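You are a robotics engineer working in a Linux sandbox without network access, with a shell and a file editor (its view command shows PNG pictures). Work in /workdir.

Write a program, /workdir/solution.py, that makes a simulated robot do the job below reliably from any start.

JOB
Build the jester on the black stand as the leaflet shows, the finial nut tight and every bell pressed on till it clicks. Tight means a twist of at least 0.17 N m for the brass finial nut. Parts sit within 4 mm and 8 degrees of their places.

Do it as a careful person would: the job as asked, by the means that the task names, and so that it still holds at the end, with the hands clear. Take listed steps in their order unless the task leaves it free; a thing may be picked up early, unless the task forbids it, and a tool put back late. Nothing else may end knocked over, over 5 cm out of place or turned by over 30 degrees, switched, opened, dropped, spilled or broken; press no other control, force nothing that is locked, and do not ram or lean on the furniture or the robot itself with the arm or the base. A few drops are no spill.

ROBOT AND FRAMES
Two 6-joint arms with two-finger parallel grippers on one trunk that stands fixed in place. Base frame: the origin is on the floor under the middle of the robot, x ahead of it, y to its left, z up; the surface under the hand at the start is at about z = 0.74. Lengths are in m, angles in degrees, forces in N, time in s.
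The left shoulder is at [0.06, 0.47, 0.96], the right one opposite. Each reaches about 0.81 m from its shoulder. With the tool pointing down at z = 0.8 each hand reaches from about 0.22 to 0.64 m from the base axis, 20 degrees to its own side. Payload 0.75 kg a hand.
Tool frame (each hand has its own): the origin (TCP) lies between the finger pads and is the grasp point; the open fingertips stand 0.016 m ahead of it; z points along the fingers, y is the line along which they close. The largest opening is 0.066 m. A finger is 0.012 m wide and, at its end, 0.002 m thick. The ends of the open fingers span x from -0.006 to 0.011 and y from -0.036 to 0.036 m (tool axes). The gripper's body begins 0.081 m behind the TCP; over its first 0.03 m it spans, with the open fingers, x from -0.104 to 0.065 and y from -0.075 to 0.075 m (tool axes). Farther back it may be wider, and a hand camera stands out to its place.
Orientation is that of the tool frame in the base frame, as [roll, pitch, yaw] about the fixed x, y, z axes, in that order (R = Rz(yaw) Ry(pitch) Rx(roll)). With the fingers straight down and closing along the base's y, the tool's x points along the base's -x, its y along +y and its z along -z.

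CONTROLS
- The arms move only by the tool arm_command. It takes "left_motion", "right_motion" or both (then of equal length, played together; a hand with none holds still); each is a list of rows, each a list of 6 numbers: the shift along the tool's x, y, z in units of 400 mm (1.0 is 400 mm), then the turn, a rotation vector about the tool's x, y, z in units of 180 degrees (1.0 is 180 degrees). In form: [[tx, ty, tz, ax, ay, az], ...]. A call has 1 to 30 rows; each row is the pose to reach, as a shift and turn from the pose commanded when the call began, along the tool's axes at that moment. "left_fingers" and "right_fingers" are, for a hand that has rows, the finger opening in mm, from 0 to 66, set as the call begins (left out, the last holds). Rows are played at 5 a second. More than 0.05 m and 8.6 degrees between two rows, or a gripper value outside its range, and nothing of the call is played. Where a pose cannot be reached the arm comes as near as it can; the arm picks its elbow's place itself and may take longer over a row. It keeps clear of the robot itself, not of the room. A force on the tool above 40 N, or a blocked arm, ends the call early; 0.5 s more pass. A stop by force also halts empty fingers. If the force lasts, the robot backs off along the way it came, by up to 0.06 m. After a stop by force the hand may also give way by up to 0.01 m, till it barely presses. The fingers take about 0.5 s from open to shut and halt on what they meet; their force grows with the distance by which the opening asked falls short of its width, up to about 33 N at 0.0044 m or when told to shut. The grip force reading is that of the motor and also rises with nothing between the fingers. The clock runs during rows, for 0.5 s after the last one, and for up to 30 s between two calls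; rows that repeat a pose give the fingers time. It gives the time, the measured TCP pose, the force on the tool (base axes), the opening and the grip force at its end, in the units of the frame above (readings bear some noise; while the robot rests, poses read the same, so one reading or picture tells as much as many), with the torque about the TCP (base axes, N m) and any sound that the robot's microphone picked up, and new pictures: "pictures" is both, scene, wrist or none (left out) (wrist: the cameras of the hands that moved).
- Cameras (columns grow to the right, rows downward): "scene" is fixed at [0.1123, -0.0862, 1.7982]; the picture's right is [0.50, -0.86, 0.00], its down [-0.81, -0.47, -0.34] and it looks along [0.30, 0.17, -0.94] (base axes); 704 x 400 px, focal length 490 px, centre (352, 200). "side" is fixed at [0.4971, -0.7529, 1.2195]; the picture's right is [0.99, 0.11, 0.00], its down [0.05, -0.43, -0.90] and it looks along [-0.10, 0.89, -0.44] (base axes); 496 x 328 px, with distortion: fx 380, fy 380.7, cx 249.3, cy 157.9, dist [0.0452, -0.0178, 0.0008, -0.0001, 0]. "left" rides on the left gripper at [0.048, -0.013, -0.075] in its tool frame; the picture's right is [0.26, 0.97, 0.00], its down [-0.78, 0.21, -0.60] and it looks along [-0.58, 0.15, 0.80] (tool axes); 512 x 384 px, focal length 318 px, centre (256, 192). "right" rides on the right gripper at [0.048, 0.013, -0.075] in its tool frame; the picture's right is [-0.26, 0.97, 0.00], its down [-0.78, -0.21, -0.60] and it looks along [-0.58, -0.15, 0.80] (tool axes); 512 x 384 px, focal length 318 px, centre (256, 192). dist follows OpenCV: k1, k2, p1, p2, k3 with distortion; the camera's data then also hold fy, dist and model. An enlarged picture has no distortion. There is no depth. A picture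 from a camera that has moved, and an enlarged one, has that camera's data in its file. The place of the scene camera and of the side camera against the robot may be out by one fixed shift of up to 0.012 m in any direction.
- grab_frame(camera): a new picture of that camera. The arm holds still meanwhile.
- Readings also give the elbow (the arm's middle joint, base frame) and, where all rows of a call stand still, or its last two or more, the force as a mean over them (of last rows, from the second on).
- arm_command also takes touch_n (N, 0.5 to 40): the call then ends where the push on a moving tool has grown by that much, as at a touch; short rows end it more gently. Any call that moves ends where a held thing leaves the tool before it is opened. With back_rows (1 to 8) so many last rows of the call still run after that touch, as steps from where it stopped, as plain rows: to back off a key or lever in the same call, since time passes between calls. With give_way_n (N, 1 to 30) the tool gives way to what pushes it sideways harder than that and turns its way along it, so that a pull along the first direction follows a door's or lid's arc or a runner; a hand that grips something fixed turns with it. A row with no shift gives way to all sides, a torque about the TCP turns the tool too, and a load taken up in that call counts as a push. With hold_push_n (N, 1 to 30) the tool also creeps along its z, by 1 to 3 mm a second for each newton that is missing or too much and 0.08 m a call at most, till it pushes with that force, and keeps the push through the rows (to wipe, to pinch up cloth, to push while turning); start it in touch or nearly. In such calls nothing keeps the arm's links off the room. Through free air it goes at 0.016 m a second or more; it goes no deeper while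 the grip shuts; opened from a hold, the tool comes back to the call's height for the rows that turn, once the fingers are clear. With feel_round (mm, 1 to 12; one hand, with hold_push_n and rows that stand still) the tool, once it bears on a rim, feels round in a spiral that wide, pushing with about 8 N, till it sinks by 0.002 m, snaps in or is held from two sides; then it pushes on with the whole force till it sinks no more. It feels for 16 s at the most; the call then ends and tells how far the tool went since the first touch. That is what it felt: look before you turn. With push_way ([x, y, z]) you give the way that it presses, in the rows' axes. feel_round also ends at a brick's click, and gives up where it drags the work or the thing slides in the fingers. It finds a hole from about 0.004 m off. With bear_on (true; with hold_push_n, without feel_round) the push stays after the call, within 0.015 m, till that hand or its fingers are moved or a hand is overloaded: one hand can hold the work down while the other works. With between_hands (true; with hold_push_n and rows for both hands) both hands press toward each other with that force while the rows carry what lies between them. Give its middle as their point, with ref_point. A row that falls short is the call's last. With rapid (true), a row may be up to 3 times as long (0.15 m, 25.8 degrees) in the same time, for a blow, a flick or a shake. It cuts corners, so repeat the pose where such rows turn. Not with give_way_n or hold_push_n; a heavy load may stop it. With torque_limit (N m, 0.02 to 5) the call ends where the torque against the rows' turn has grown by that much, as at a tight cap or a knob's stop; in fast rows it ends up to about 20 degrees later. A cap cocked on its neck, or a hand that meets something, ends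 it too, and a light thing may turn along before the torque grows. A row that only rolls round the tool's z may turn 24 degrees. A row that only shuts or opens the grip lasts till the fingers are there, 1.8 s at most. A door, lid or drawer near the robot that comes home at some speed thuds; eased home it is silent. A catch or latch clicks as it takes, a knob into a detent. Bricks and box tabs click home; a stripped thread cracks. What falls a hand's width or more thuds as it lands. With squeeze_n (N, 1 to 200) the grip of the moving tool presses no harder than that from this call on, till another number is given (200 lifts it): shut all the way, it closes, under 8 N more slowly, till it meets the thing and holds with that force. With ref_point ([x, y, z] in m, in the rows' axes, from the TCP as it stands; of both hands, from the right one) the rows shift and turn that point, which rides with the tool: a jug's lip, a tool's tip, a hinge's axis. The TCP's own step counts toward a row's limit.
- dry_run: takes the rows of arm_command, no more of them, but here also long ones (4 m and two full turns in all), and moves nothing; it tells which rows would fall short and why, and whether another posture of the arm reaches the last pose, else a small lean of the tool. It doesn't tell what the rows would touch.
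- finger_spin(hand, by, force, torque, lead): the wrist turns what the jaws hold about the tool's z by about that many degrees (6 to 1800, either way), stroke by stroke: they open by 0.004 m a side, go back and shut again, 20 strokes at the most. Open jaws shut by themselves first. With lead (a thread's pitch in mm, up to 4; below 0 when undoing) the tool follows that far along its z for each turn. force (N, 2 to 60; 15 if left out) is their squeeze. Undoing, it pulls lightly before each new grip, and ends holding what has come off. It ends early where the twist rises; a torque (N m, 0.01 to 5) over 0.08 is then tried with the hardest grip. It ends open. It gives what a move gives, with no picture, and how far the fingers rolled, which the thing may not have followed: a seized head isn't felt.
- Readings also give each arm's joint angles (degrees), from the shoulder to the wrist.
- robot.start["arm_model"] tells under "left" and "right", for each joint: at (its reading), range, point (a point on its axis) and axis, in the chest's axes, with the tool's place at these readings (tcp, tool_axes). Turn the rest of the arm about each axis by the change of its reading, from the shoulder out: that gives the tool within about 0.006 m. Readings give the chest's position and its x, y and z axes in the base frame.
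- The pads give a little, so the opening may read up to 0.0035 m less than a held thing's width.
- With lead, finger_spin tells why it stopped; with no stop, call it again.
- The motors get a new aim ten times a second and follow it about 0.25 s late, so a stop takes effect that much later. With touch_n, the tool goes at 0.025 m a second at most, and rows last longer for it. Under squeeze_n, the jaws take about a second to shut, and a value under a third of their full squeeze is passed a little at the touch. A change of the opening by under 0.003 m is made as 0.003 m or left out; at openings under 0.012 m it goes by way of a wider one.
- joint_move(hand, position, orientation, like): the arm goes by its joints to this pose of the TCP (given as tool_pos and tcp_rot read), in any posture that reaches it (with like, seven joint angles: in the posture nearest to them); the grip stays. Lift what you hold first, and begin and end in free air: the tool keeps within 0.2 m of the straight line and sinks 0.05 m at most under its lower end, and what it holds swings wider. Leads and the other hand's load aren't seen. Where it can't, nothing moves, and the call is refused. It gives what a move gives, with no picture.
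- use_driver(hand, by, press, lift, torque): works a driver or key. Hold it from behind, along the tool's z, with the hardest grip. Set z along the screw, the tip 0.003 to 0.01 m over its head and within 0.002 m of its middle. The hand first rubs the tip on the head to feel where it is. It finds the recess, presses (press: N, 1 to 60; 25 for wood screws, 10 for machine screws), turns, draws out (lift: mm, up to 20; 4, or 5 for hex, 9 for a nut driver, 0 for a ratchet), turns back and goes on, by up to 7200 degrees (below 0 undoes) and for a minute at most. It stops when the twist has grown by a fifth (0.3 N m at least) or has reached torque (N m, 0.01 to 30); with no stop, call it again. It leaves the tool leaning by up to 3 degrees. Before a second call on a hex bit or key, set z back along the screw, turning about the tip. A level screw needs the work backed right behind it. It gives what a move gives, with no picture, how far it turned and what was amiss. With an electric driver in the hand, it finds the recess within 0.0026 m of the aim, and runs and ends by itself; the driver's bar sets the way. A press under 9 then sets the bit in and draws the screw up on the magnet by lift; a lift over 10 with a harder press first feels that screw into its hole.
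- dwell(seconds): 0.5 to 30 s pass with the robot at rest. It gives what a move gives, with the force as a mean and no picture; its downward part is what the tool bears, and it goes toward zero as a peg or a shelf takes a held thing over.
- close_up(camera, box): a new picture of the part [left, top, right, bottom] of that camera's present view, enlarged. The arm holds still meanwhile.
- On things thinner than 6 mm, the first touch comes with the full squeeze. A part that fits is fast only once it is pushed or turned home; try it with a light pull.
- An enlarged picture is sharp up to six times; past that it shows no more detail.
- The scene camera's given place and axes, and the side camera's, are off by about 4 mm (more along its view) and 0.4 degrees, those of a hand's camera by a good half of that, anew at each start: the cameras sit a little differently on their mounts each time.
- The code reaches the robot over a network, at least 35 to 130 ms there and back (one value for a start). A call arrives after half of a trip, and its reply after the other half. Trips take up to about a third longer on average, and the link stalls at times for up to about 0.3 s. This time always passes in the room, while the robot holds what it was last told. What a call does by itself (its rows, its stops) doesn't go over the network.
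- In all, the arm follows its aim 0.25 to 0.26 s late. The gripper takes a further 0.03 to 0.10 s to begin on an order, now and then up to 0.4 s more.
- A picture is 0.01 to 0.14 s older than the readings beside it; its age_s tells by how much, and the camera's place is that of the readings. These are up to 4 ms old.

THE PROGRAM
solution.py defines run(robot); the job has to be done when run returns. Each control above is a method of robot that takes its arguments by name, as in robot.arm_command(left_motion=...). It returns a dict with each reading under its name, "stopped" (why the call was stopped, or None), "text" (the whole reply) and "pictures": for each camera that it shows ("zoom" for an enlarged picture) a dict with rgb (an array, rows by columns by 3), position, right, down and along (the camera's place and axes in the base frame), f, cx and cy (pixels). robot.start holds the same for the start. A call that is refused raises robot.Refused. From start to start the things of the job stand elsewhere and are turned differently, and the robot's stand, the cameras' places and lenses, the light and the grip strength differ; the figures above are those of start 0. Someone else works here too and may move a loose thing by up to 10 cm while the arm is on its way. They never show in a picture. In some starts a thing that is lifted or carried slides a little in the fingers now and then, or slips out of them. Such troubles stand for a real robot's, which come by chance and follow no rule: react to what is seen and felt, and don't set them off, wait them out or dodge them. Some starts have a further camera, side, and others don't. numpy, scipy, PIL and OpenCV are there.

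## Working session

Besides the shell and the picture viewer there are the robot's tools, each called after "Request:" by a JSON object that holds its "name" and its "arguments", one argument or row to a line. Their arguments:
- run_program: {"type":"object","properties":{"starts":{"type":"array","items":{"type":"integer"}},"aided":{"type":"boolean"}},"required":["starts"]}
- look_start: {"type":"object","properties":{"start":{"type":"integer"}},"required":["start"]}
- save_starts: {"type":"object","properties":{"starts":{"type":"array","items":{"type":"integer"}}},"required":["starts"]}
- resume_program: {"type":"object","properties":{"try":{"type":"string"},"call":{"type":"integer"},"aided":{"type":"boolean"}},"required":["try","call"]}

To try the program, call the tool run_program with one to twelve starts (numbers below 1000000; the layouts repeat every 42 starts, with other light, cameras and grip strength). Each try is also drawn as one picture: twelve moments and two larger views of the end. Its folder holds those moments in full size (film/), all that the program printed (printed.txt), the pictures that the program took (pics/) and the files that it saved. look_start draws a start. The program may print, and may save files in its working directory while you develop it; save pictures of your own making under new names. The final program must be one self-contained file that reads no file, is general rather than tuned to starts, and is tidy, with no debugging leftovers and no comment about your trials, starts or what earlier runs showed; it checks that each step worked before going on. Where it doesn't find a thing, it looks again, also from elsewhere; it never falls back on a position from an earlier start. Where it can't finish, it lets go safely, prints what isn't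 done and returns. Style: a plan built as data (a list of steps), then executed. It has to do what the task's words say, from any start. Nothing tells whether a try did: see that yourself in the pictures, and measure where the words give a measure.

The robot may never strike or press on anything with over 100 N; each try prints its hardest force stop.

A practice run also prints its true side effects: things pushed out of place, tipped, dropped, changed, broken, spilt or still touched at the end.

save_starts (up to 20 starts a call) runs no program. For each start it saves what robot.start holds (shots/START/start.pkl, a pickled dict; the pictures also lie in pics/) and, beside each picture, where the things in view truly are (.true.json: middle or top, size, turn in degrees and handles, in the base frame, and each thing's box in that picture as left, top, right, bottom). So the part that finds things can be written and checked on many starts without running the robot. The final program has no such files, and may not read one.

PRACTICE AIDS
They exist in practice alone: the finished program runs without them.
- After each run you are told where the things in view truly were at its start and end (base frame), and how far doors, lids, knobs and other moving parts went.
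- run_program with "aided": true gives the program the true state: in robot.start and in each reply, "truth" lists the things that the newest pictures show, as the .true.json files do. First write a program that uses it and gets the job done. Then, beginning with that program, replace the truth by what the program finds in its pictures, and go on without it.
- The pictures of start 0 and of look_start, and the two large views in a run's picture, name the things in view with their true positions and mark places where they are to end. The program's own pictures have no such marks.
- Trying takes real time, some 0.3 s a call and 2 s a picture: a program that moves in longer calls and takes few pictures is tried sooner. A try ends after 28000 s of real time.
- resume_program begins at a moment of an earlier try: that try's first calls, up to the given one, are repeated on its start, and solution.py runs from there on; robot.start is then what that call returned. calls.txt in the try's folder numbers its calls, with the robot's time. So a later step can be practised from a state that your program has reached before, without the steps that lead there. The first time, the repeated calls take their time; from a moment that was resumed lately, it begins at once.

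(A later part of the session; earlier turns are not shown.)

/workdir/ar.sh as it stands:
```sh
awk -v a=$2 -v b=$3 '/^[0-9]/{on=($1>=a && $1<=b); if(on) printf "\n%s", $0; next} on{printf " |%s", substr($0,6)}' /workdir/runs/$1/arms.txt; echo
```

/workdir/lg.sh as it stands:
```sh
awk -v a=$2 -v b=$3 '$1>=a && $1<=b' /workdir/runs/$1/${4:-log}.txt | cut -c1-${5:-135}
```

```bash
cd /workdir && sh lg.sh 033_start5 160 270 | grep -v "follow\|CHECK\|free_hands" | cut -c1-120; sh ar.sh 033_start5 193 197; sh lg.sh 033_start1 2395 2460 | grep -v "follow\|CHECK\|free_hands" | cut -c1-120;  sh ar.sh 033_start1 2452 2458
```

```text
 160    grip 0.48 [0.1 -0.2 -0.3 0.4 2.9 0.3] w 17.3 #15
 163    grip 0.40 [0.1 0.1 -0.4 -0.2 -1.7 -0.3] w 17.3 #16
 164    check_host ruff 0.47 [-0.1 -0.2 0.0 0.0 -0.0 0.0] #17
 171     press 6 [1.3 0.1 2.1] F [1.4 2.9 6.1]
 172    sink [0.1 1.1 8.7] -> [1.5 -0.2 0.9] True F [-0.4 -0.4 2.8] lean 52
 173     push [-0.1 0.9 -7.0] [-0.2 -0.2 -1.7] F [0.7 1.4 7.5]
 174     push [-0.1 1.3 -10.0] [-0.1 0.4 -1.2] F [1.7 0.5 11.5]
 175     push [-0.1 1.7 -13.0] [0.1 0.3 -1.1] F [0.4 -1.4 15.5]
 176     push [-0.2 2.1 -16.0] [0.0 -0.2 0.1] F [2.3 1.0 21.8]
 177     push [-0.2 2.5 -19.0] [0.1 0.0 0.1] F [1.6 -0.5 28.6]
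 178     push [3.8 2.2 -17.0] [-0.6 -0.0 -0.6] F [1.0 0.9 23.3]
 181    grip 0.38 [0.2 0.1 -0.3 0.0 0.8 0.1] w 17.3 #18
 188     press 6 [0.3 0.1 2.3] F [-3.3 -1.3 7.1]
 189     press 11 [0.1 -0.1 1.4] F [-1.8 0.2 12.2]
 189    sink [1.1 0.7 7.5] -> [0.1 -0.1 1.4] True F [-1.8 0.2 12.2] lean 51
 190     push [-0.1 0.9 -7.0] [0.5 0.0 -0.1] F [0.7 0.6 8.8]
 191     push [-0.1 1.3 -10.0] [-0.4 -0.2 -0.2] F [-2.2 -0.7 11.0]
 192     push [-0.1 1.7 -13.0] [0.6 0.1 -0.9] F [6.1 3.5 13.9]
 193     push [-0.1 2.1 -16.0] [0.1 -0.1 -0.3] F [1.4 0.5 16.8]
 194     push [-0.2 2.5 -19.0] [0.5 -0.6 -0.8] F [2.0 0.4 19.0]
 195     push [-0.2 2.9 -22.0] [0.3 -2.0 -3.8] F [4.3 1.1 20.2]
 196    >> 196 stopped in row 3 (right hand): the force on the tool passed its limit at 51 N (the readings are from afte
 196 Setback: the right arm was stopped: stopped in row 3 (right hand): the force on the tool passed its limit at 51 N (
 201    grip 0.54 [4.0 -0.1 -2.9 -1.9 22.7 20.8] w 17.3 #19
 201   set_down
 209 FIT silver bell t 373 real 475
 218    inspect silver bell 0.47 [390.1 -237.5 761.1] moved 2.1 tilt 1 #20
 226    sight ruff 0.49 [-0.1 0.3 2.7 3.4 0.2 -0.6] #22
 226   take right silver bell cost 0.4 w 19/29 lean 30 tilt 0 [-0.4 0.1 11.5]
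 232    close_on silver bell 0.41 [-0.4 0.2 -0.0 -0.0 -0.5 -0.0] #23
 240    shut w 17.3 [0.7 0.0 -0.1]
 243    grip 0.51 [0.6 -0.2 -0.1 0.3 -2.2 -0.2] w 17.3 #24
 247    grip 0.46 [-0.1 -0.0 0.3 -0.4 4.1 0.1] w 17.3 #25
 248    check_host ruff 0.57 [0.0 -0.1 0.3 -0.0 -0.0 -0.0] #26
 255     press 6 [2.9 -1.6 1.9] F [-0.6 -2.0 8.3]
 256     press 11 [2.2 -1.9 1.0] F [4.4 5.2 12.7]
 256    sink [1.3 -0.9 7.9] -> [2.2 -1.9 1.0] True F [4.4 5.2 12.7] lean 35
 257     push [-0.1 0.8 -7.0] [-0.1 -0.1 -0.1] F [2.2 2.6 10.0]
 258     push [-0.1 1.1 -10.0] [0.2 -0.2 -0.5] F [5.8 7.8 13.3]
 259     push [-0.1 1.4 -13.0] [-0.0 0.0 -0.5] F [3.5 4.1 15.1]
 260     push [-0.2 1.8 -16.0] [-1.1 -1.9 -3.5] F [6.7 8.0 18.7]
 261     push [-0.2 2.1 -19.0] [-2.7 -3.7 -9.5] F [3.1 2.1 21.6]
 262     push [3.8 1.9 -17.0] [1.2 1.1 -2.3] F [-6.5 -11.8 25.3]
 265    grip 0.49 [-7.0 -0.3 -1.2 -18.1 -17.3 -1.8] w 15.0 #27
 265 Setback: the right arm does not reach there
 270    grip 0.46 [-0.3 -0.0 -1.0 -15.0 -14.7 -22.6] w 15.0 #28
 270   set_down

193 r q [42.51 55.66 64.68 63.31 42.13 86.94] tip [449.3 65.8 798.4] F [1.4 0.5 16.8] w 17.3 | exert goal-q [-0.05 0.11 -0.24 -0.07 0.53 -0.48] tipgoal [448.4 65.9 798.7]
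194 r q [42.44 55.70 64.84 63.65 42.01 86.51] tip [449.9 65.2 797.6] F [2.0 0.4 19.0] w 17.3 | exert goal-q [-0.05 0.20 -0.40 0.09 0.81 -0.60] tipgoal [448.4 65.9 798.4]
195 r q [42.11 56.17 64.89 64.54 42.46 85.07] tip [450.1 63.3 793.9] F [4.3 1.1 20.2] w 17.3 | exert goal-q [0.00 0.17 -0.62 0.63 1.02 -0.72] tipgoal [448.4 66.0 797.7]
196 r q [41.43 56.07 66.06 68.66 43.03 80.32] tip [451.4 61.3 796.5] F [-0.5 -4.1 40.4] w 17.3
197 l q [34.92 -20.44 105.22 0.13 84.72 -0.19] tip [289.1 638.6 1075.9] F [1.3 0.2 4.1] w 66.0 | fingers goal-q [0.06 0.05 -0.05 -0.11 0.20 0.07] tipgoal [288.8 638.3 1075.8]
2395 Done: stand the horns in the crown
2395 FIT gold bell t 4213 real 6183
2403    inspect gold bell 0.48 [328.6 -231.6 760.1] moved 0.7 tilt 0 #178
2411    sight red horn 0.59 [-0.1 0.7 -0.3 0.3 1.1 1.3] #180
2411   take right gold bell cost 0.8 w 17/27 lean 38 tilt 0 [-0.1 -0.0 11.2]
2417    close_on gold bell 0.46 [-0.1 -0.8 0.1 1.1 0.4 0.0] #181
2421    shut w 15.5 [0.5 -0.0 -0.0]
2424    grip 0.51 [-0.2 -0.2 0.4 -0.0 1.3 0.2] w 15.5 #182
2428    grip 0.59 [-0.2 -0.1 0.8 0.1 0.7 -0.2] w 15.5 #183
2429    check_host red horn 0.51 [-0.7 -0.4 0.4 -0.0 0.0 -0.0] #184
2433    sink [-0.1 -0.1 7.1] -> [3.5 -0.6 0.6] True F [5.5 3.4 6.2] lean 39
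2434     push [-3.0 -0.2 -7.0] [-5.3 -0.7 -10.4] F [2.6 -0.1 8.3]
2435     push [-4.3 -0.3 -10.0] [-2.3 -0.4 -12.3] F [-1.7 -3.6 12.0]
2436     push [-5.6 -0.5 -13.0] [-0.8 -1.2 -1.0] F [-10.3 -13.5 15.6]
2437     push [-6.9 -0.6 -16.0] [0.7 0.9 -0.2] F [5.9 0.7 28.6]
2438     push [-8.2 -0.7 -19.0] [-3.4 -2.1 -0.7] F [-9.8 -14.5 22.0]
2439     push [-3.3 -0.6 -17.0] [3.0 2.2 0.1] F [-0.3 -6.2 29.5]
2442    grip 0.30 [-6.8 0.4 -3.2 -1.0 37.3 0.3] w 15.2 #185
2449    sink [0.4 -0.5 7.3] -> [1.0 -0.8 0.8] True F [0.3 0.8 3.8] lean 76
2450     push [-2.9 -0.3 -7.0] [-3.7 1.0 -7.8] F [3.0 -0.6 10.6]
2451     push [-4.2 -0.4 -10.0] [-1.2 0.4 -2.1] F [1.7 -1.2 18.2]
2452     push [-5.5 -0.5 -13.0] [-0.3 0.5 -0.5] F [3.0 -1.3 23.1]
2453     push [-6.7 -0.6 -16.0] [-0.4 0.3 -0.1] F [5.2 -0.6 26.4]
2454     push [-8.0 -0.7 -19.0] [-0.0 -0.3 -0.1] F [7.7 0.7 31.6]
2455     push [-9.2 -0.8 -22.0] [-0.7 0.3 -0.6] F [10.6 1.8 35.9]
2456    >> 2456 stopped in row 2 (right hand): the force on the tool passed its limit at 47 N (the readings are from aft
2456 Setback: the right arm was stopped: stopped in row 2 (right hand): the force on the tool passed its limit at 47 N (

2452 r q [45.29 33.94 89.46 -155.20 21.38 150.87] tip [560.8 -27.5 948.5] F [3.0 -1.3 23.1] w 15.3 | exert goal-q [-0.27 0.50 -0.66 1.13 0.53 2.19] tipgoal [566.1 -29.4 949.1]
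2453 r q [45.19 33.88 89.51 -156.32 21.11 151.77] tip [560.4 -27.2 948.4] F [5.2 -0.6 26.4] w 15.3 | exert goal-q [-0.23 0.56 -0.75 2.00 0.53 1.20] tipgoal [566.1 -29.4 948.5]
2454 r q [45.21 33.85 89.53 -155.89 21.06 151.34] tip [560.3 -27.5 948.3] F [7.7 0.7 31.6] w 15.3 | exert goal-q [-0.27 0.62 -0.73 1.22 0.67 1.69] tipgoal [566.1 -29.4 948.4]
2455 r q [45.14 33.77 89.53 -156.53 20.50 151.67] tip [559.6 -27.2 947.6] F [10.6 1.8 35.9] w 15.3 | exert goal-q [-0.16 0.74 -0.70 1.95 1.40 1.47] tipgoal [566.1 -29.4 948.3]
2456 r q [45.22 33.82 89.48 -156.19 20.42 151.37] tip [559.2 -26.6 947.0] F [0.1 1.7 3.2] w 15.2
2457 l q [35.10 -20.54 104.85 -0.46 85.10 0.33] tip [303.6 629.2 1080.7] F [2.3 1.1 2.9] w 65.7 | fingers goal-q [0.01 -0.02 0.05 -0.00 -0.04 0.01] tipgoal [303.5 629.2 1080.5]
2458 l q [35.10 -20.54 104.85 -0.46 85.10 0.33] tip [303.6 629.2 1080.7] F [2.3 1.2 -1.3] w 65.7
```

```bash
cd /workdir && wc -l src/*.py && cat src/a_*.py src/b_*.py src/c_*.py
```

```text
   117 src/a_geometry.py
   298 src/b_shapes.py
   118 src/c_chain.py
   196 src/d_picture.py
   147 src/e_fit.py
   169 src/f_arm.py
   207 src/g_bench.py
   169 src/h_search.py
   149 src/i_handling.py
    92 src/j_survey.py
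   135 src/k_hands.py
   170 src/l_fitting.py
   118 src/m_nut.py
   154 src/n_plan.py
  2239 total
"""Builds the jester on its stand, step by step as the leaflet shows."""
import contextlib
import functools
import itertools
import re
from dataclasses import dataclass

import cv2
import numpy as np
from numpy.linalg import norm
from scipy.interpolate import CubicSpline
from scipy.ndimage import gaussian_filter1d
from scipy.spatial import cKDTree
from scipy.spatial.transform import Rotation

MM = 1e-3
DEG = np.pi / 180
X, Y, Z = np.eye(3)
TABLE_Z = 0.740
MAT_Z = 0.749
MAT_HALF = np.array([0.16, 0.40])
FULLY_OPEN = 0.066


class Setback(Exception):
    """An attempt did not work; the step may be tried again."""


# ---------------------------------------------------------------- frames

def unit(v):
    v = np.asarray(v, float)
    return v / np.maximum(norm(v, axis=-1, keepdims=True), 1e-12)


def dot(a, b):
    return np.einsum('...i,...i', a, b)


def frame(rotvec=(0, 0, 0), origin=(0, 0, 0)):
    """4 x 4 frames from rotation vectors and origins; both may be stacks."""
    rotvec, origin = np.broadcast_arrays(np.asarray(rotvec, float), np.asarray(origin, float))
    lead = rotvec.shape[:-1]
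    out = np.zeros(lead + (4, 4))
    out[..., :3, :3] = Rotation.from_rotvec(rotvec.reshape(-1, 3).copy()).as_matrix().reshape(lead + (3, 3))
    out[..., :3, 3] = origin
    out[..., 3, 3] = 1
    return out


def axes(x, y, z, origin):
    columns = np.stack(np.broadcast_arrays(x, y, z, origin), -1)
    return np.concatenate([columns, np.broadcast_to([0, 0, 0, 1.], columns.shape[:-2] + (1, 4))], -2)


def shift(by):
    return axes(X, Y, Z, np.asarray(by, float))


def turn(axis, angle):
    return frame(np.multiply.outer(angle, axis))


def inverse(pose):
    return np.linalg.inv(pose)


def origin(pose):
    return pose[..., :3, 3]


def swing(pose, vectors):
    return vectors @ np.swapaxes(pose[..., :3, :3], -1, -2)


def carry(pose, points):
    points = np.asarray(points, float)
    return swing(pose, points) + (origin(pose) if points.ndim == 1 else origin(pose)[..., None, :])


def rotvec_of(pose):
    return Rotation.from_matrix(pose[..., :3, :3].reshape(-1, 3, 3)).as_rotvec().reshape(pose.shape[:-2] + (3,))


def gap(start, end):
    """Shift and turn (outer axes, about the frame's own origin) that lead from start to end."""
    return np.concatenate([origin(end) - origin(start), rotvec_of(end @ inverse(start))], -1)


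def nudged(pose, step):
    """The converse of gap."""
    step = np.asarray(step, float)
    out = frame(step[..., 3:]) @ pose
    out[..., :3, 3] = origin(pose) + step[..., :3]
    return out


def spread(metres, degrees):
    """Covariance of a pose from the standard deviations of its shift and turn."""
    return np.diag(np.r_[np.broadcast_to(metres, 3), np.broadcast_to(degrees, 3) * DEG] ** 2)


def azimuth(v):
    return np.arctan2(v[..., 1], v[..., 0])


def wrapped(value, period=2 * np.pi):
    return (value + period / 2) % period - period / 2


def lattice(*ranges):
    return np.array(list(itertools.product(*ranges)), float)


def tool_axes(heading, tilt, roll=0.):
    """Fingers down, leaning by tilt toward the heading, then rolled about themselves."""
    return turn(Z, heading) @ turn(Y, np.pi - np.asarray(tilt)) @ turn(Z, roll)


# ---------------------------------------------------------------- shapes

ANY, PURPLE, YELLOW, RED, GREEN, WHITE, DARK, WOOD, SILVER = PAINTS = range(9)


def polygon(radii, count):
    """Points round a closed outline whose corners lie at equal angles."""
    angles = np.linspace(0, 2 * np.pi, len(radii) + 1)
    corners = np.append(radii, radii[0]) * np.exp(1j * angles)
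    return np.interp(np.arange(count) * 2 * np.pi / count, angles, corners)


def square(side):
    return [side / 2, side / 2 ** 0.5] * 4


def loft(sections, paints, count=32, at=(0, 0)):
    """Level outlines (radius or corner radii, height; in mm), and the paint between each two."""
    rings = []
    for radii, height in sections:
        flat = polygon(radii if np.ndim(radii) else [radii] * count, count) + complex(*at)
        rings.append(np.stack([flat.real, flat.imag, np.full(count, height)], -1))
    return np.array(rings) * MM, paints


def bar(sections, paint=DARK):
    """A closed run of rectangles (height, x from, x to, y from, y to; in mm)."""
    rings = [[(x1, y0, z), (x1, y1, z), (x0, y1, z), (x0, y0, z)] for z, x0, x1, y0, y1 in sections]
    ends = [0.99 * np.mean(ring, 0) + 0.01 * np.array(ring) for ring in (rings[0], rings[-1])]
    return np.array(ends[:1] + rings + ends[1:]) * MM, paint


def subdivided(counts):
    """For items cut into so many pieces: each piece's item, and the share of it at the piece's middle."""
    item = np.repeat(np.arange(len(counts)), counts)
    return item, (np.arange(len(item)) - (np.cumsum(counts) - counts)[item] + 0.5) / counts[item]


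class Shape:
    """A painted surface of four-cornered faces, with points along its edges and all over its skin."""

    def __init__(self, *lofts, grain=2 * MM, middle=None):
        quads, paints, neighbours = [], [], []
        for rings, paint in lofts:
            ahead = np.roll(rings, -1, 1)
            faces = np.stack([rings[:-1], ahead[:-1], ahead[1:], rings[1:]], 2)
            index = sum(map(len, quads)) + np.arange(faces[..., 0, 0].size).reshape(faces.shape[:2])
            neighbours.append(np.stack([np.roll(index, -1, 1), np.r_[index[1:], index[-1:]]], -1).reshape(-1, 2))
            paints.append(np.array([np.broadcast_to(p, index.shape[1]) for p in
                                    (paint if isinstance(paint, list) else [paint] * len(index))]).ravel())
            quads.append(faces.reshape(-1, 4, 3))
        self.quads, self.paints = np.concatenate(quads), np.concatenate(paints)
        a, b, c, d = np.moveaxis(self.quads, 1, 0)
        self.normals = unit(np.cross(c - a, d - b))
        self.middle = (a.min(0) + c.max(0)) / 2 if middle is None else middle
        self.radius = norm(self.quads - self.middle, axis=-1).max()

        starts, runs = np.r_[b, c], np.r_[c - b, d - c]
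        lengths = norm(runs, axis=1)
        counts = (lengths / (0.7 * grain)).astype(int) + 1
        edge, share = subdivided(counts)
        self.points, self.runs = starts[edge] + share[:, None] * runs[edge], (runs / counts[:, None])[edge]
        self.sides = np.stack([np.tile(np.arange(len(a)), 2), np.concatenate(neighbours).T.ravel()], -1)[edge]
        self.marked = ((dot(*self.normals[self.sides.T]) < np.cos(28 * DEG))
                       | np.not_equal(*self.paints[self.sides.T]))

        face, u = subdivided((np.maximum(norm(b - a, axis=1), norm(c - d, axis=1)) * 2 / grain).astype(int) + 1)
        low, high = a[face] + u[:, None] * (b - a)[face], d[face] + u[:, None] * (c - d)[face]
        strip, v = subdivided((norm(high - low, axis=1) * 2 / grain).astype(int) + 1)
        skin = low[strip] + v[:, None] * (high - low)[strip]
        kept = sparse(skin, grain)
        self.skin, self.skin_faces = skin[kept], face[strip[kept]]


def sparse(points, grain):
    """The numbers of some of the points, about a grain apart."""
    return np.unique(np.round(points / grain) @ [1, 1e3, 1e6], return_index=True)[1]


def thinned(points, grain):
    return points[sparse(points, grain)]


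def ring_of(radius, count, first=0.):
    angles = first + np.arange(count) * 2 * np.pi / count
    return radius * np.stack([np.cos(angles), np.sin(angles)], -1)


def bored(sections, paints, count=32):
    """A loft with the square hole for the post through it."""
    ends = [(square(8.4), sections[k][1]) for k in (0, -1)]
    return loft(ends[:1] + sections + ends[::-1], [ANY] + paints + [DARK], count)


def dots(radius):
    return [loft([(1.8, 4), (1.8, 4.02), (0.01, 4.02)], WHITE, 8, at) for at in ring_of(radius, 8)]


def pin(x, y, z):
    return loft([(2.3, z), (2.3, z + 3.2), (1.2, z + PIN_LENGTH), (0.01, z + PIN_LENGTH)], ANY, 12, (x, y))


def ruff_shape():
    rim, field = [58, 42.1, 76, 42.1] * 4, [55.15, 39.4, 70.55, 39.4] * 4
    plate = bored([(rim, 0), (rim, 4), (field, 4), (15, 4), (15, 14.6), (11, 16)], [YELLOW] * 2 + [PURPLE] * 4)
    return Shape(plate, *dots(39), *[pin(*at) for at in RUFF_PINS])


def frill_shape():
    rim = [45, 29.1] * 8
    return Shape(bored([(rim, 0), (rim, 4), (13, 4), (13, 11.6), (9.5, 13)], [YELLOW] * 5), *dots(30.4))


def head_shape():
    heights = np.linspace(0, 56, 15)
    radii = CubicSpline(np.linspace(0, 56, 7), [12.7, 23.15, 26.55, 27.87, 27.7, 26.35, 24])(heights)
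    face = np.where(abs(wrapped(np.arange(0.5, 48) * 7.5 - 45, 360)) < 97.5, WHITE, DARK)
    return Shape(bored(list(zip(radii, heights)), [face] * 15, 48))


def crown_shape():
    band = bored([(29.4, 0), (29.5, 2.5), (30.1, 18.2), (30.2, 20.4), (28.6, 22)], [YELLOW, ANY, YELLOW, RED, RED], 48)
    hole = [(square(8.5), 22.02), (square(8.4), 22.02), (0.01, 22.02)]
    return Shape(band, *[loft(hole, [RED, DARK], 8, at) for at in ring_of(CROWN_HOLE[0], 4)])


def nut_shape():
    sections = [(0.01, 0), (11.3, 0), (12.5, 2.2), (12.5, 13.7), (4.8, 17.3), (6.5, 21.6), (4, 25.7), (0.01, 26.8)]
    return Shape(loft(sections, YELLOW), grain=1.5 * MM)


def bell_shape(radius, middle, paint):
    def arc(start, end, count):
        return [(radius * np.cos(a), middle + radius * np.sin(a)) for a in np.linspace(start, end, count)]

    body = arc(np.arcsin((4.6 - middle) / radius), -0.06, 5) + [(radius + 0.55, middle)] + arc(0.06, 1.57, 9)
    return Shape(loft([(0.01, 4), (2.5, 0), (6.25, 0), (6.25, 4)] + body, paint, 24), grain=1.5 * MM, middle=middle * MM * Z)


def horn_line(u):
    """Middle, direction and radius (mm) of a horn, from its foot (0) to its tip (8)."""
    knots = [(0, 0, 3.45, 8.4), (0.5, 0, 11.5, 8.6), (3.8, 0, 20.7, 8.3), (9.25, 0, 29.05, 7.65), (17.25, 0, 35.5, 7.05),
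             (25.4, 0, 40.5, 6.45), (33.15, 0, 45.75, 5.85), (38.15, 0, 52.55, 5), (38.85, 0, 58.5, 4.65)]
    line = CubicSpline(range(9), knots, bc_type=((1, [0, 0, 8.5, 0]), (1, [0, 0, 6.5, -0.4])))
    return line(u)[:, :3], unit(line(u, 1)[:, :3]), line(u)[:, 3]


def horn_shape(paint):
    middles, ways, radii = horn_line(np.linspace(0, 8, 25))
    rings = middles[:, None] + radii[:, None, None] * (ring_of(1, 20) @ np.stack([np.cross(Y, ways), 0 * ways + Y], 1))
    tenon = loft([(0.01, -TENON), (square(5.6), -TENON), (square(8.1), 3 - TENON), (square(8.1), 0)], WOOD, 8)
    bands = [loft([(0.01, low), (radius, low), (radius, high), (0.01, high)], YELLOW, 20, (x, 0))
             for x, radius, low, high in ((0, 8.4, 0, 3.45), (HORN_PIN[0], 5.45, 58.5, HORN_PIN[2]))]
    return Shape((rings * MM, paint), tenon, *bands, pin(*HORN_PIN), grain=1.5 * MM)


def stand_shape():
    foot = loft([(70, 0), (70, 12), (60, 15), (24.3, 17.3), (19.8, 29), (22, 37), (22, 38), (square(8), 38)], DARK, 48)
    post = loft([(square(8), 38), (square(8), 141), (square(5.6), 144), (0.01, 144)], YELLOW, 8)
    return Shape(foot, post, loft([(2.9, 144), (2.9, 154.4), (1.9, 156), (0.01, 156)], YELLOW, 16))


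def leaflet_shape():
    """With its prop; only the foot of the page is painted, as the hands' cameras see little more."""
    sections = [(height, 0.577 * height, 155, -210, 210) for height in (0, 60, 260)]
    return Shape(bar(sections, [ANY, (ANY, ANY, WHITE, ANY), ANY, ANY]), grain=6 * MM)


def finger_shape(sides, opening=0):
    """One finger or both; only the edges of the front part are exact, so only those are kept."""
    rim = [(-1.4, 16), (8.4, 16), (20, -37.5), (28, -42), (31, -50), (24, -72), (-20, -72), (-25, -50), (-22, -37.5)]
    slot = [(2.1, -1.6), (2.2, -1.6), (9, -37.5), (11, -43), (19, -50), (19, -53), (-13, -53), (-13, -50), (-12, -37.5)]
    inner, outer = [7, 5.75, -0.1], [26, 22.7, 1.9]
    rings = np.array([[(x, opening / 2 + np.interp(z, [-72, -37.5, 16], depths), z) for x, z in outline]
                      for outline, depths in ((rim, inner), (rim, outer), (slot, outer), (slot, inner), (rim, inner),
                                              (rim, np.add(inner, 0.01)))])
    shape = Shape(*[(rings[:, ::side] * [MM, side * MM, MM], DARK) for side in sides], grain=3 * MM)
    front = shape.points[:, 2] > -26 * MM
    shape.points, shape.runs, shape.sides, shape.marked = (
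        values[front] for values in (shape.points, shape.runs, shape.sides, shape.marked))
    shape.skin = np.r_[shape.points, thinned(shape.skin, 7 * MM)]
    return shape


POST_TOP = 156
PIN_LENGTH = 4.8
TENON = 18.3
RUFF_PINS = np.c_[ring_of(57, 4, 45 * DEG), [4] * 4]
CROWN_HOLE = np.array([22, 0, 22])
HORN_PIN = np.array([38.85, 0, 60.2])
FINGERS = {side: finger_shape([side]) for side in (1, -1)}
OPEN = finger_shape((1, -1), 66.4)
FINGERTIP = np.array([3.3, 0, 16]) * MM
PALM = Shape(bar([(-101, -19, 27, -76, 76), (-74, -19, 27, -76, 76)]),
             bar([(-94, 27, 66, -26, 26), (-72, 42, 62, -26, 26)]),
             bar([(-136, -39, 14, -18, 18), (-86, -39, 14, -18, 18)]),
             bar([(-140, -80, -39, -22, 22), (-120, -108, -39, -22, 22), (-96, -98, -90, -22, 22)]),
             loft([(1, -235), (38, -225), (38, -136), (1, -136)], DARK, 8), grain=12 * MM)
HAND = np.r_[finger_shape((1, -1), 16).skin, finger_shape((1, -1), 30).skin, PALM.skin]
FOREARM = Shape(bar([(-30, -20, 290, -35, 35), (30, -20, 290, -35, 35)]), grain=25 * MM)


# ---------------------------------------------------------------- kinds of things and how they are held

@dataclass
class Grasps:
    """Tool frames in a thing's own, each with the width held, the opening for going round it, and a cost."""
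    frame: np.ndarray
    width: np.ndarray
    opening: np.ndarray
    cost: np.ndarray

    def __getitem__(self, which):
        return Grasps(self.frame[which], self.width[which], self.opening[which], self.cost[which])


@dataclass(eq=False)
class Kind:
    """clarity: the share of its edges that a good close picture shows; lean: how far it may lie tilted;
    makeshifts: grasps that only serve to get it out of an awkward place."""
    name: str
    shape: Shape
    paint: int
    symmetry: int
    clarity: float
    lean: int = 0
    grasps: Grasps = None
    makeshifts: Grasps = None


@dataclass(eq=False)
class Thing:
    """host: the thing on which it has been fitted; lay: its pose when it was last picked up."""
    kind: Kind
    pose: np.ndarray
    host: 'Thing' = None
    lay: np.ndarray = None
    tries: int = 0

    @property
    def body(self):
        return self.kind.shape, self.pose

    @property
    def middle(self):
        return carry(self.pose, self.kind.shape.middle)


def round_grasps(width, height, floor, headings=range(0, 360, 15)):
    """Across a round body at a height, the fingertips staying above the floor (mm); from the side for a fallen one."""
    heading, pitch = lattice(headings, np.r_[np.arange(-52.5, 53, 7.5), -125, -100, -75, 75, 100, 125]).T * DEG
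    beyond = np.minimum((height - floor - 5 * abs(np.sin(pitch))) / np.cos(pitch), height - floor)
    beyond = np.where(abs(pitch) < 1, beyond, 0.6 * (height - floor)) * MM
    grasps = shift(height * MM * Z) @ tool_axes(heading, pitch) @ shift(beyond[:, None] * Z - FINGERTIP)
    widths = np.full(len(grasps), width * MM)
    return Grasps(grasps, widths, np.minimum(widths + 10 * MM, FULLY_OPEN), np.minimum(2.5 * (pitch - 0.1) ** 2, 4))


def horn_grasps(places, skews, depths, slack):
    """Across the horn at places along it, so many degrees askew, the fingertips so many mm past its middle."""
    line, _, girths = horn_line(np.linspace(0, 8, 31))
    line, girths = np.r_[line, np.outer([-3, -7, -11, -15], Z)], np.r_[girths, [4.7] * 4]
    roll, pitch, flip = lattice(range(0, 360, 12), range(-60, 61, 10), [0, 180]).T * DEG
    found = []
    for u, skew, depth in itertools.product(places, skews, depths):
        (middle,), (way,), (radius,) = horn_line([u]) if u > 0 else ([-11 * Z], [Z], [4.1])
        tips = (axes(way, Y, np.cross(way, Y), middle * MM) @ turn(X, roll) @ tool_axes(skew * DEG, pitch, flip)
                @ shift((depth - 2.5 * abs(np.sin(pitch)))[:, None] * MM * Z))
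        x, y, z = np.moveaxis(carry(inverse(tips), line * MM), -1, 0) / MM
        outside = np.hypot(np.maximum(z, 0), np.maximum(abs(x) - 5 + 0.3 * np.minimum(z, 0), 0))
        bulge = abs(y) + np.sqrt(np.maximum(girths ** 2 - outside ** 2, 0)) + 0.1 * np.minimum(z + 5, 0)
        excess = np.maximum(np.where(outside < girths, bulge, 0).max(1) - radius, 0)
        costs = pitch ** 2 + 0.5 * excess + 0.08 * (u - 2.8) ** 2 + ((5 - depth) / 3) ** 2
        columns = tips @ shift(-FINGERTIP), 0 * costs + 2 * MM * radius, 2 * MM * (radius + excess + slack), costs
        found.append([column[excess < 1.3 + 0.2 * abs(skew)] for column in columns])
    return Grasps(*map(np.concatenate, zip(*found)))


HORN_GRASPS = (horn_grasps(np.arange(0.8, 6.1, 0.75), [0], [5], 4),
               horn_grasps([-1, 0.7, 1.6, 2.5, 3.4, 4.3, 5.2, 6.1, 7], [-36, -18, 0, 18, 36], [3, 0.5], 2.2))
ROUND = 24
CLEAR_OF_NOSE = [*range(0, 91, 15), *range(180, 271, 15)]
LEAFLET = Kind('leaflet', leaflet_shape(), WHITE, 1, 0.6)
RACK = Kind('rack', Shape(bar([(z, -50, 50, -110, 110) for z in (0, 24)], WOOD), grain=3 * MM), WOOD, 2, 0.8)
STAND = Kind('stand', stand_shape(), DARK, 4, 0.62)
RUFF = Kind('ruff', ruff_shape(), PURPLE, 4, 0.36, 5, round_grasps(30, 11, 5.5))
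FRILL = Kind('frill', frill_shape(), YELLOW, 4, 0.55, 10, round_grasps(26, 9.5, 5.2))
HEAD = Kind('head', head_shape(), WHITE, 1, 0.6, 120, round_grasps(55.6, 31, 20, CLEAR_OF_NOSE))
CROWN = Kind('crown', crown_shape(), RED, 4, 0.4, 10, round_grasps(59.6, 12, 4))
NUT = Kind('nut', nut_shape(), YELLOW, ROUND, 0.52, 120, round_grasps(25, 9, 3))
SILVER_BELL = Kind('silver bell', bell_shape(9.5, 12.15, SILVER), SILVER, ROUND, 0.46, 120, round_grasps(19, 12.2, 5.5))
GOLD_BELL = Kind('gold bell', bell_shape(8.5, 11.3, YELLOW), YELLOW, ROUND, 0.5, 120, round_grasps(17, 11.3, 5))
RED_HORN = Kind('red horn', horn_shape(RED), RED, 1, 0.6, 150, *HORN_GRASPS)
GREEN_HORN = Kind('green horn', horn_shape(GREEN), GREEN, 1, 0.52, 150, *HORN_GRASPS)
HORNS, BELLS = (RED_HORN, GREEN_HORN), (SILVER_BELL, GOLD_BELL)
STOCK = [RACK, LEAFLET, STAND, RUFF, FRILL, CROWN, HEAD, *HORNS * 2, NUT] + [GOLD_BELL] * 4 + [SILVER_BELL] * 4


# ---------------------------------------------------------------- kinematics

JOINT_AXES = np.array([Z, Y, Y, X, Y, X])
TOOL_AXES = axes(-Z, Y, X, np.zeros(3))
JOINT_LIMITS = np.array([[-170, -95, 22, -165, 14, -168], [170, 67, 170, 165, 121, 168]]) * DEG
GRACE = 3 * DEG


class Chain:
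    """An arm's geometry: as its motors read it, and as it truly is once calibrated."""

    def __init__(self, model, chest, mount):
        points = np.array(model['point'])
        self.shoulder = points[1] + chest
        self.upper, self.fore = norm(points[3] - points[1]), norm(points[5] - points[3])
        self.hand = norm(model['tcp'] - points[5])
        rise = points[3] - points[1]
        self.crook = np.arctan2(dot(np.cross(Z, rise), model['axis'][1]), rise[2]) - model['at'][1] * DEG
        self.links = np.array([shift(self.shoulder), np.eye(4),
                               shift(carry(turn(Y, self.crook), self.upper * Z)) @ turn(Y, -np.pi / 2),
                               shift(self.fore * X), np.eye(4), np.eye(4)])
        self.last_link = shift(self.hand * X) @ TOOL_AXES
        self.mount = self.true_mount = mount
        self.assume(np.zeros((7, 6)))
        doubt = np.tile([1 * MM] * 3 + [0.15 * DEG] * 3, (7, 1))
        doubt[:6, 3:] += JOINT_AXES * np.array([[1], [1], [1], [3], [3], [4]]) * DEG
        doubt[0] = [15 * MM, 15 * MM, 5 * MM, 0.5 * DEG, 0.5 * DEG, 1.5 * DEG]
        doubt[6] = [2.5 * MM] * 3 + [0.25 * DEG] * 3
        self.doubt = doubt.ravel()
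        self.covariance = np.diag(self.doubt ** 2)

    def assume(self, errors):
        """Takes these shifts and turns of the six links and of the camera for the true ones."""
        flaws = frame(errors[:, 3:], errors[:, :3])
        self.errors, self.true_links, self.lens = errors, self.links @ flaws[:6], self.true_mount @ flaws[6]

    def fix_camera(self, mount):
        self.true_mount = mount
        self.doubt[-6:] = [0.4 * MM] * 3 + [0.1 * DEG] * 3
        self.assume(np.r_[self.errors[:6], np.zeros((1, 6))])

    def frames(self, q, true=True):
        """The frame before each joint, then the tool's."""
        out, pose = [], np.eye(4)
        turns = frame(q[..., None] * JOINT_AXES)
        for k, link in enumerate(self.true_links if true else self.links):
            out.append(pose @ link)
            pose = out[k] @ turns[..., k, :, :]
        return out + [pose @ self.last_link]

    def tool(self, q, true=True):
        return self.frames(q, true)[6]

    def jacobian(self, q, point=(0, 0, 0)):
        """Shift and turn, for each joint, of a point that rides with the tool."""
        frames = self.frames(q)
        ways = np.array([swing(f, axis) for f, axis in zip(frames, JOINT_AXES)])
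        arms = carry(frames[6], point) - origin(np.array(frames[:6]))
        return np.vstack([np.cross(ways, arms).T, ways.T])

    def read_joints(self, pose):
        """Joint angles at which the motors read this tool pose; elbow up and wrist bent down."""
        wrist = origin(pose) - self.hand * pose[..., :3, 2] - self.shoulder
        far = norm(wrist, axis=-1)
        bend = np.arccos(np.clip((far ** 2 - self.upper ** 2 - self.fore ** 2) / (2 * self.upper * self.fore), -1, 1))
        lean = np.arccos(wrist[..., 2] / far) - np.arctan2(self.fore * np.sin(bend),
                                                           self.upper + self.fore * np.cos(bend))
        waist = azimuth(wrist)
        r = turn(Y, np.pi / 2 - lean - bend) @ turn(Z, -waist) @ pose @ TOOL_AXES.T
        return np.stack([waist, lean - self.crook, bend + self.crook, np.arctan2(r[..., 1, 0], -r[..., 2, 0]),
                         np.arccos(np.clip(r[..., 0, 0], -1, 1)), np.arctan2(r[..., 0, 1], r[..., 0, 2])], -1)

    def joints(self, pose, rounds=3):
        """Joint angles that truly bring the tool to this pose."""
        q = self.read_joints(pose)
        for _ in range(rounds):
            q = self.read_joints(pose @ inverse(self.tool(q)) @ self.tool(q, true=False))
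        return q

    def predict(self, q):
        """The camera's true pose, and how it depends on the errors."""
        frames = self.frames(q)
        camera = frames[6] @ self.lens
        blocks = []
        for f in frames[:6] + [camera]:
            ways = np.broadcast_to(swing(f, np.eye(3)), camera[..., :3, :3].shape)
            blocks.append(np.block([[ways, 0 * ways], [np.cross(ways, origin(camera - f)[..., None, :]), ways]]))
        return camera, np.concatenate(blocks, -2).swapaxes(-1, -2)

    def calibrate(self, sightings):
        """Fits the errors to (joint angles, camera pose seen, its covariance); returns each one's misfit."""
        q, seen, covariances = map(np.array, zip(*sightings))
        weights = np.linalg.inv(covariances + READING_NOISE)
        for wariness in (0, 0, 0.05, 0.05):
            cameras, slopes = self.predict(q)
            offs = gap(cameras, seen)
            misfits = np.einsum('ni,nij,nj->n', offs, weights, offs)
            weighted = slopes.swapaxes(1, 2) @ weights / (1 + wariness * misfits)[:, None, None]
            self.covariance = np.linalg.inv(np.diag(self.doubt ** -2.) + (weighted @ slopes).sum(0))
            pull = np.einsum('nij,nj->i', weighted, offs) - self.errors.ravel() / self.doubt ** 2
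            self.assume(self.errors + (self.covariance @ pull).reshape(7, 6))
        return misfits


READING_NOISE = spread(0.25 * MM, 0.05)


def leeway(q):
    """How far the nearest joint is from its limit."""
    return np.minimum(q - JOINT_LIMITS[0], JOINT_LIMITS[1] - q).min(-1)


def strain(q, grace=0.):
    """How awkward a posture is; infinite where it lies beyond the limits by more than the grace."""
    cost = (42 * DEG / q[..., 2]) ** 5 + (q[..., 3] / 1.6) ** 2 + (q[..., 5] / 2.8) ** 2 + np.exp(-leeway(q) / (12 * DEG))
    return np.where(leeway(q) > -grace, cost, np.inf)
```

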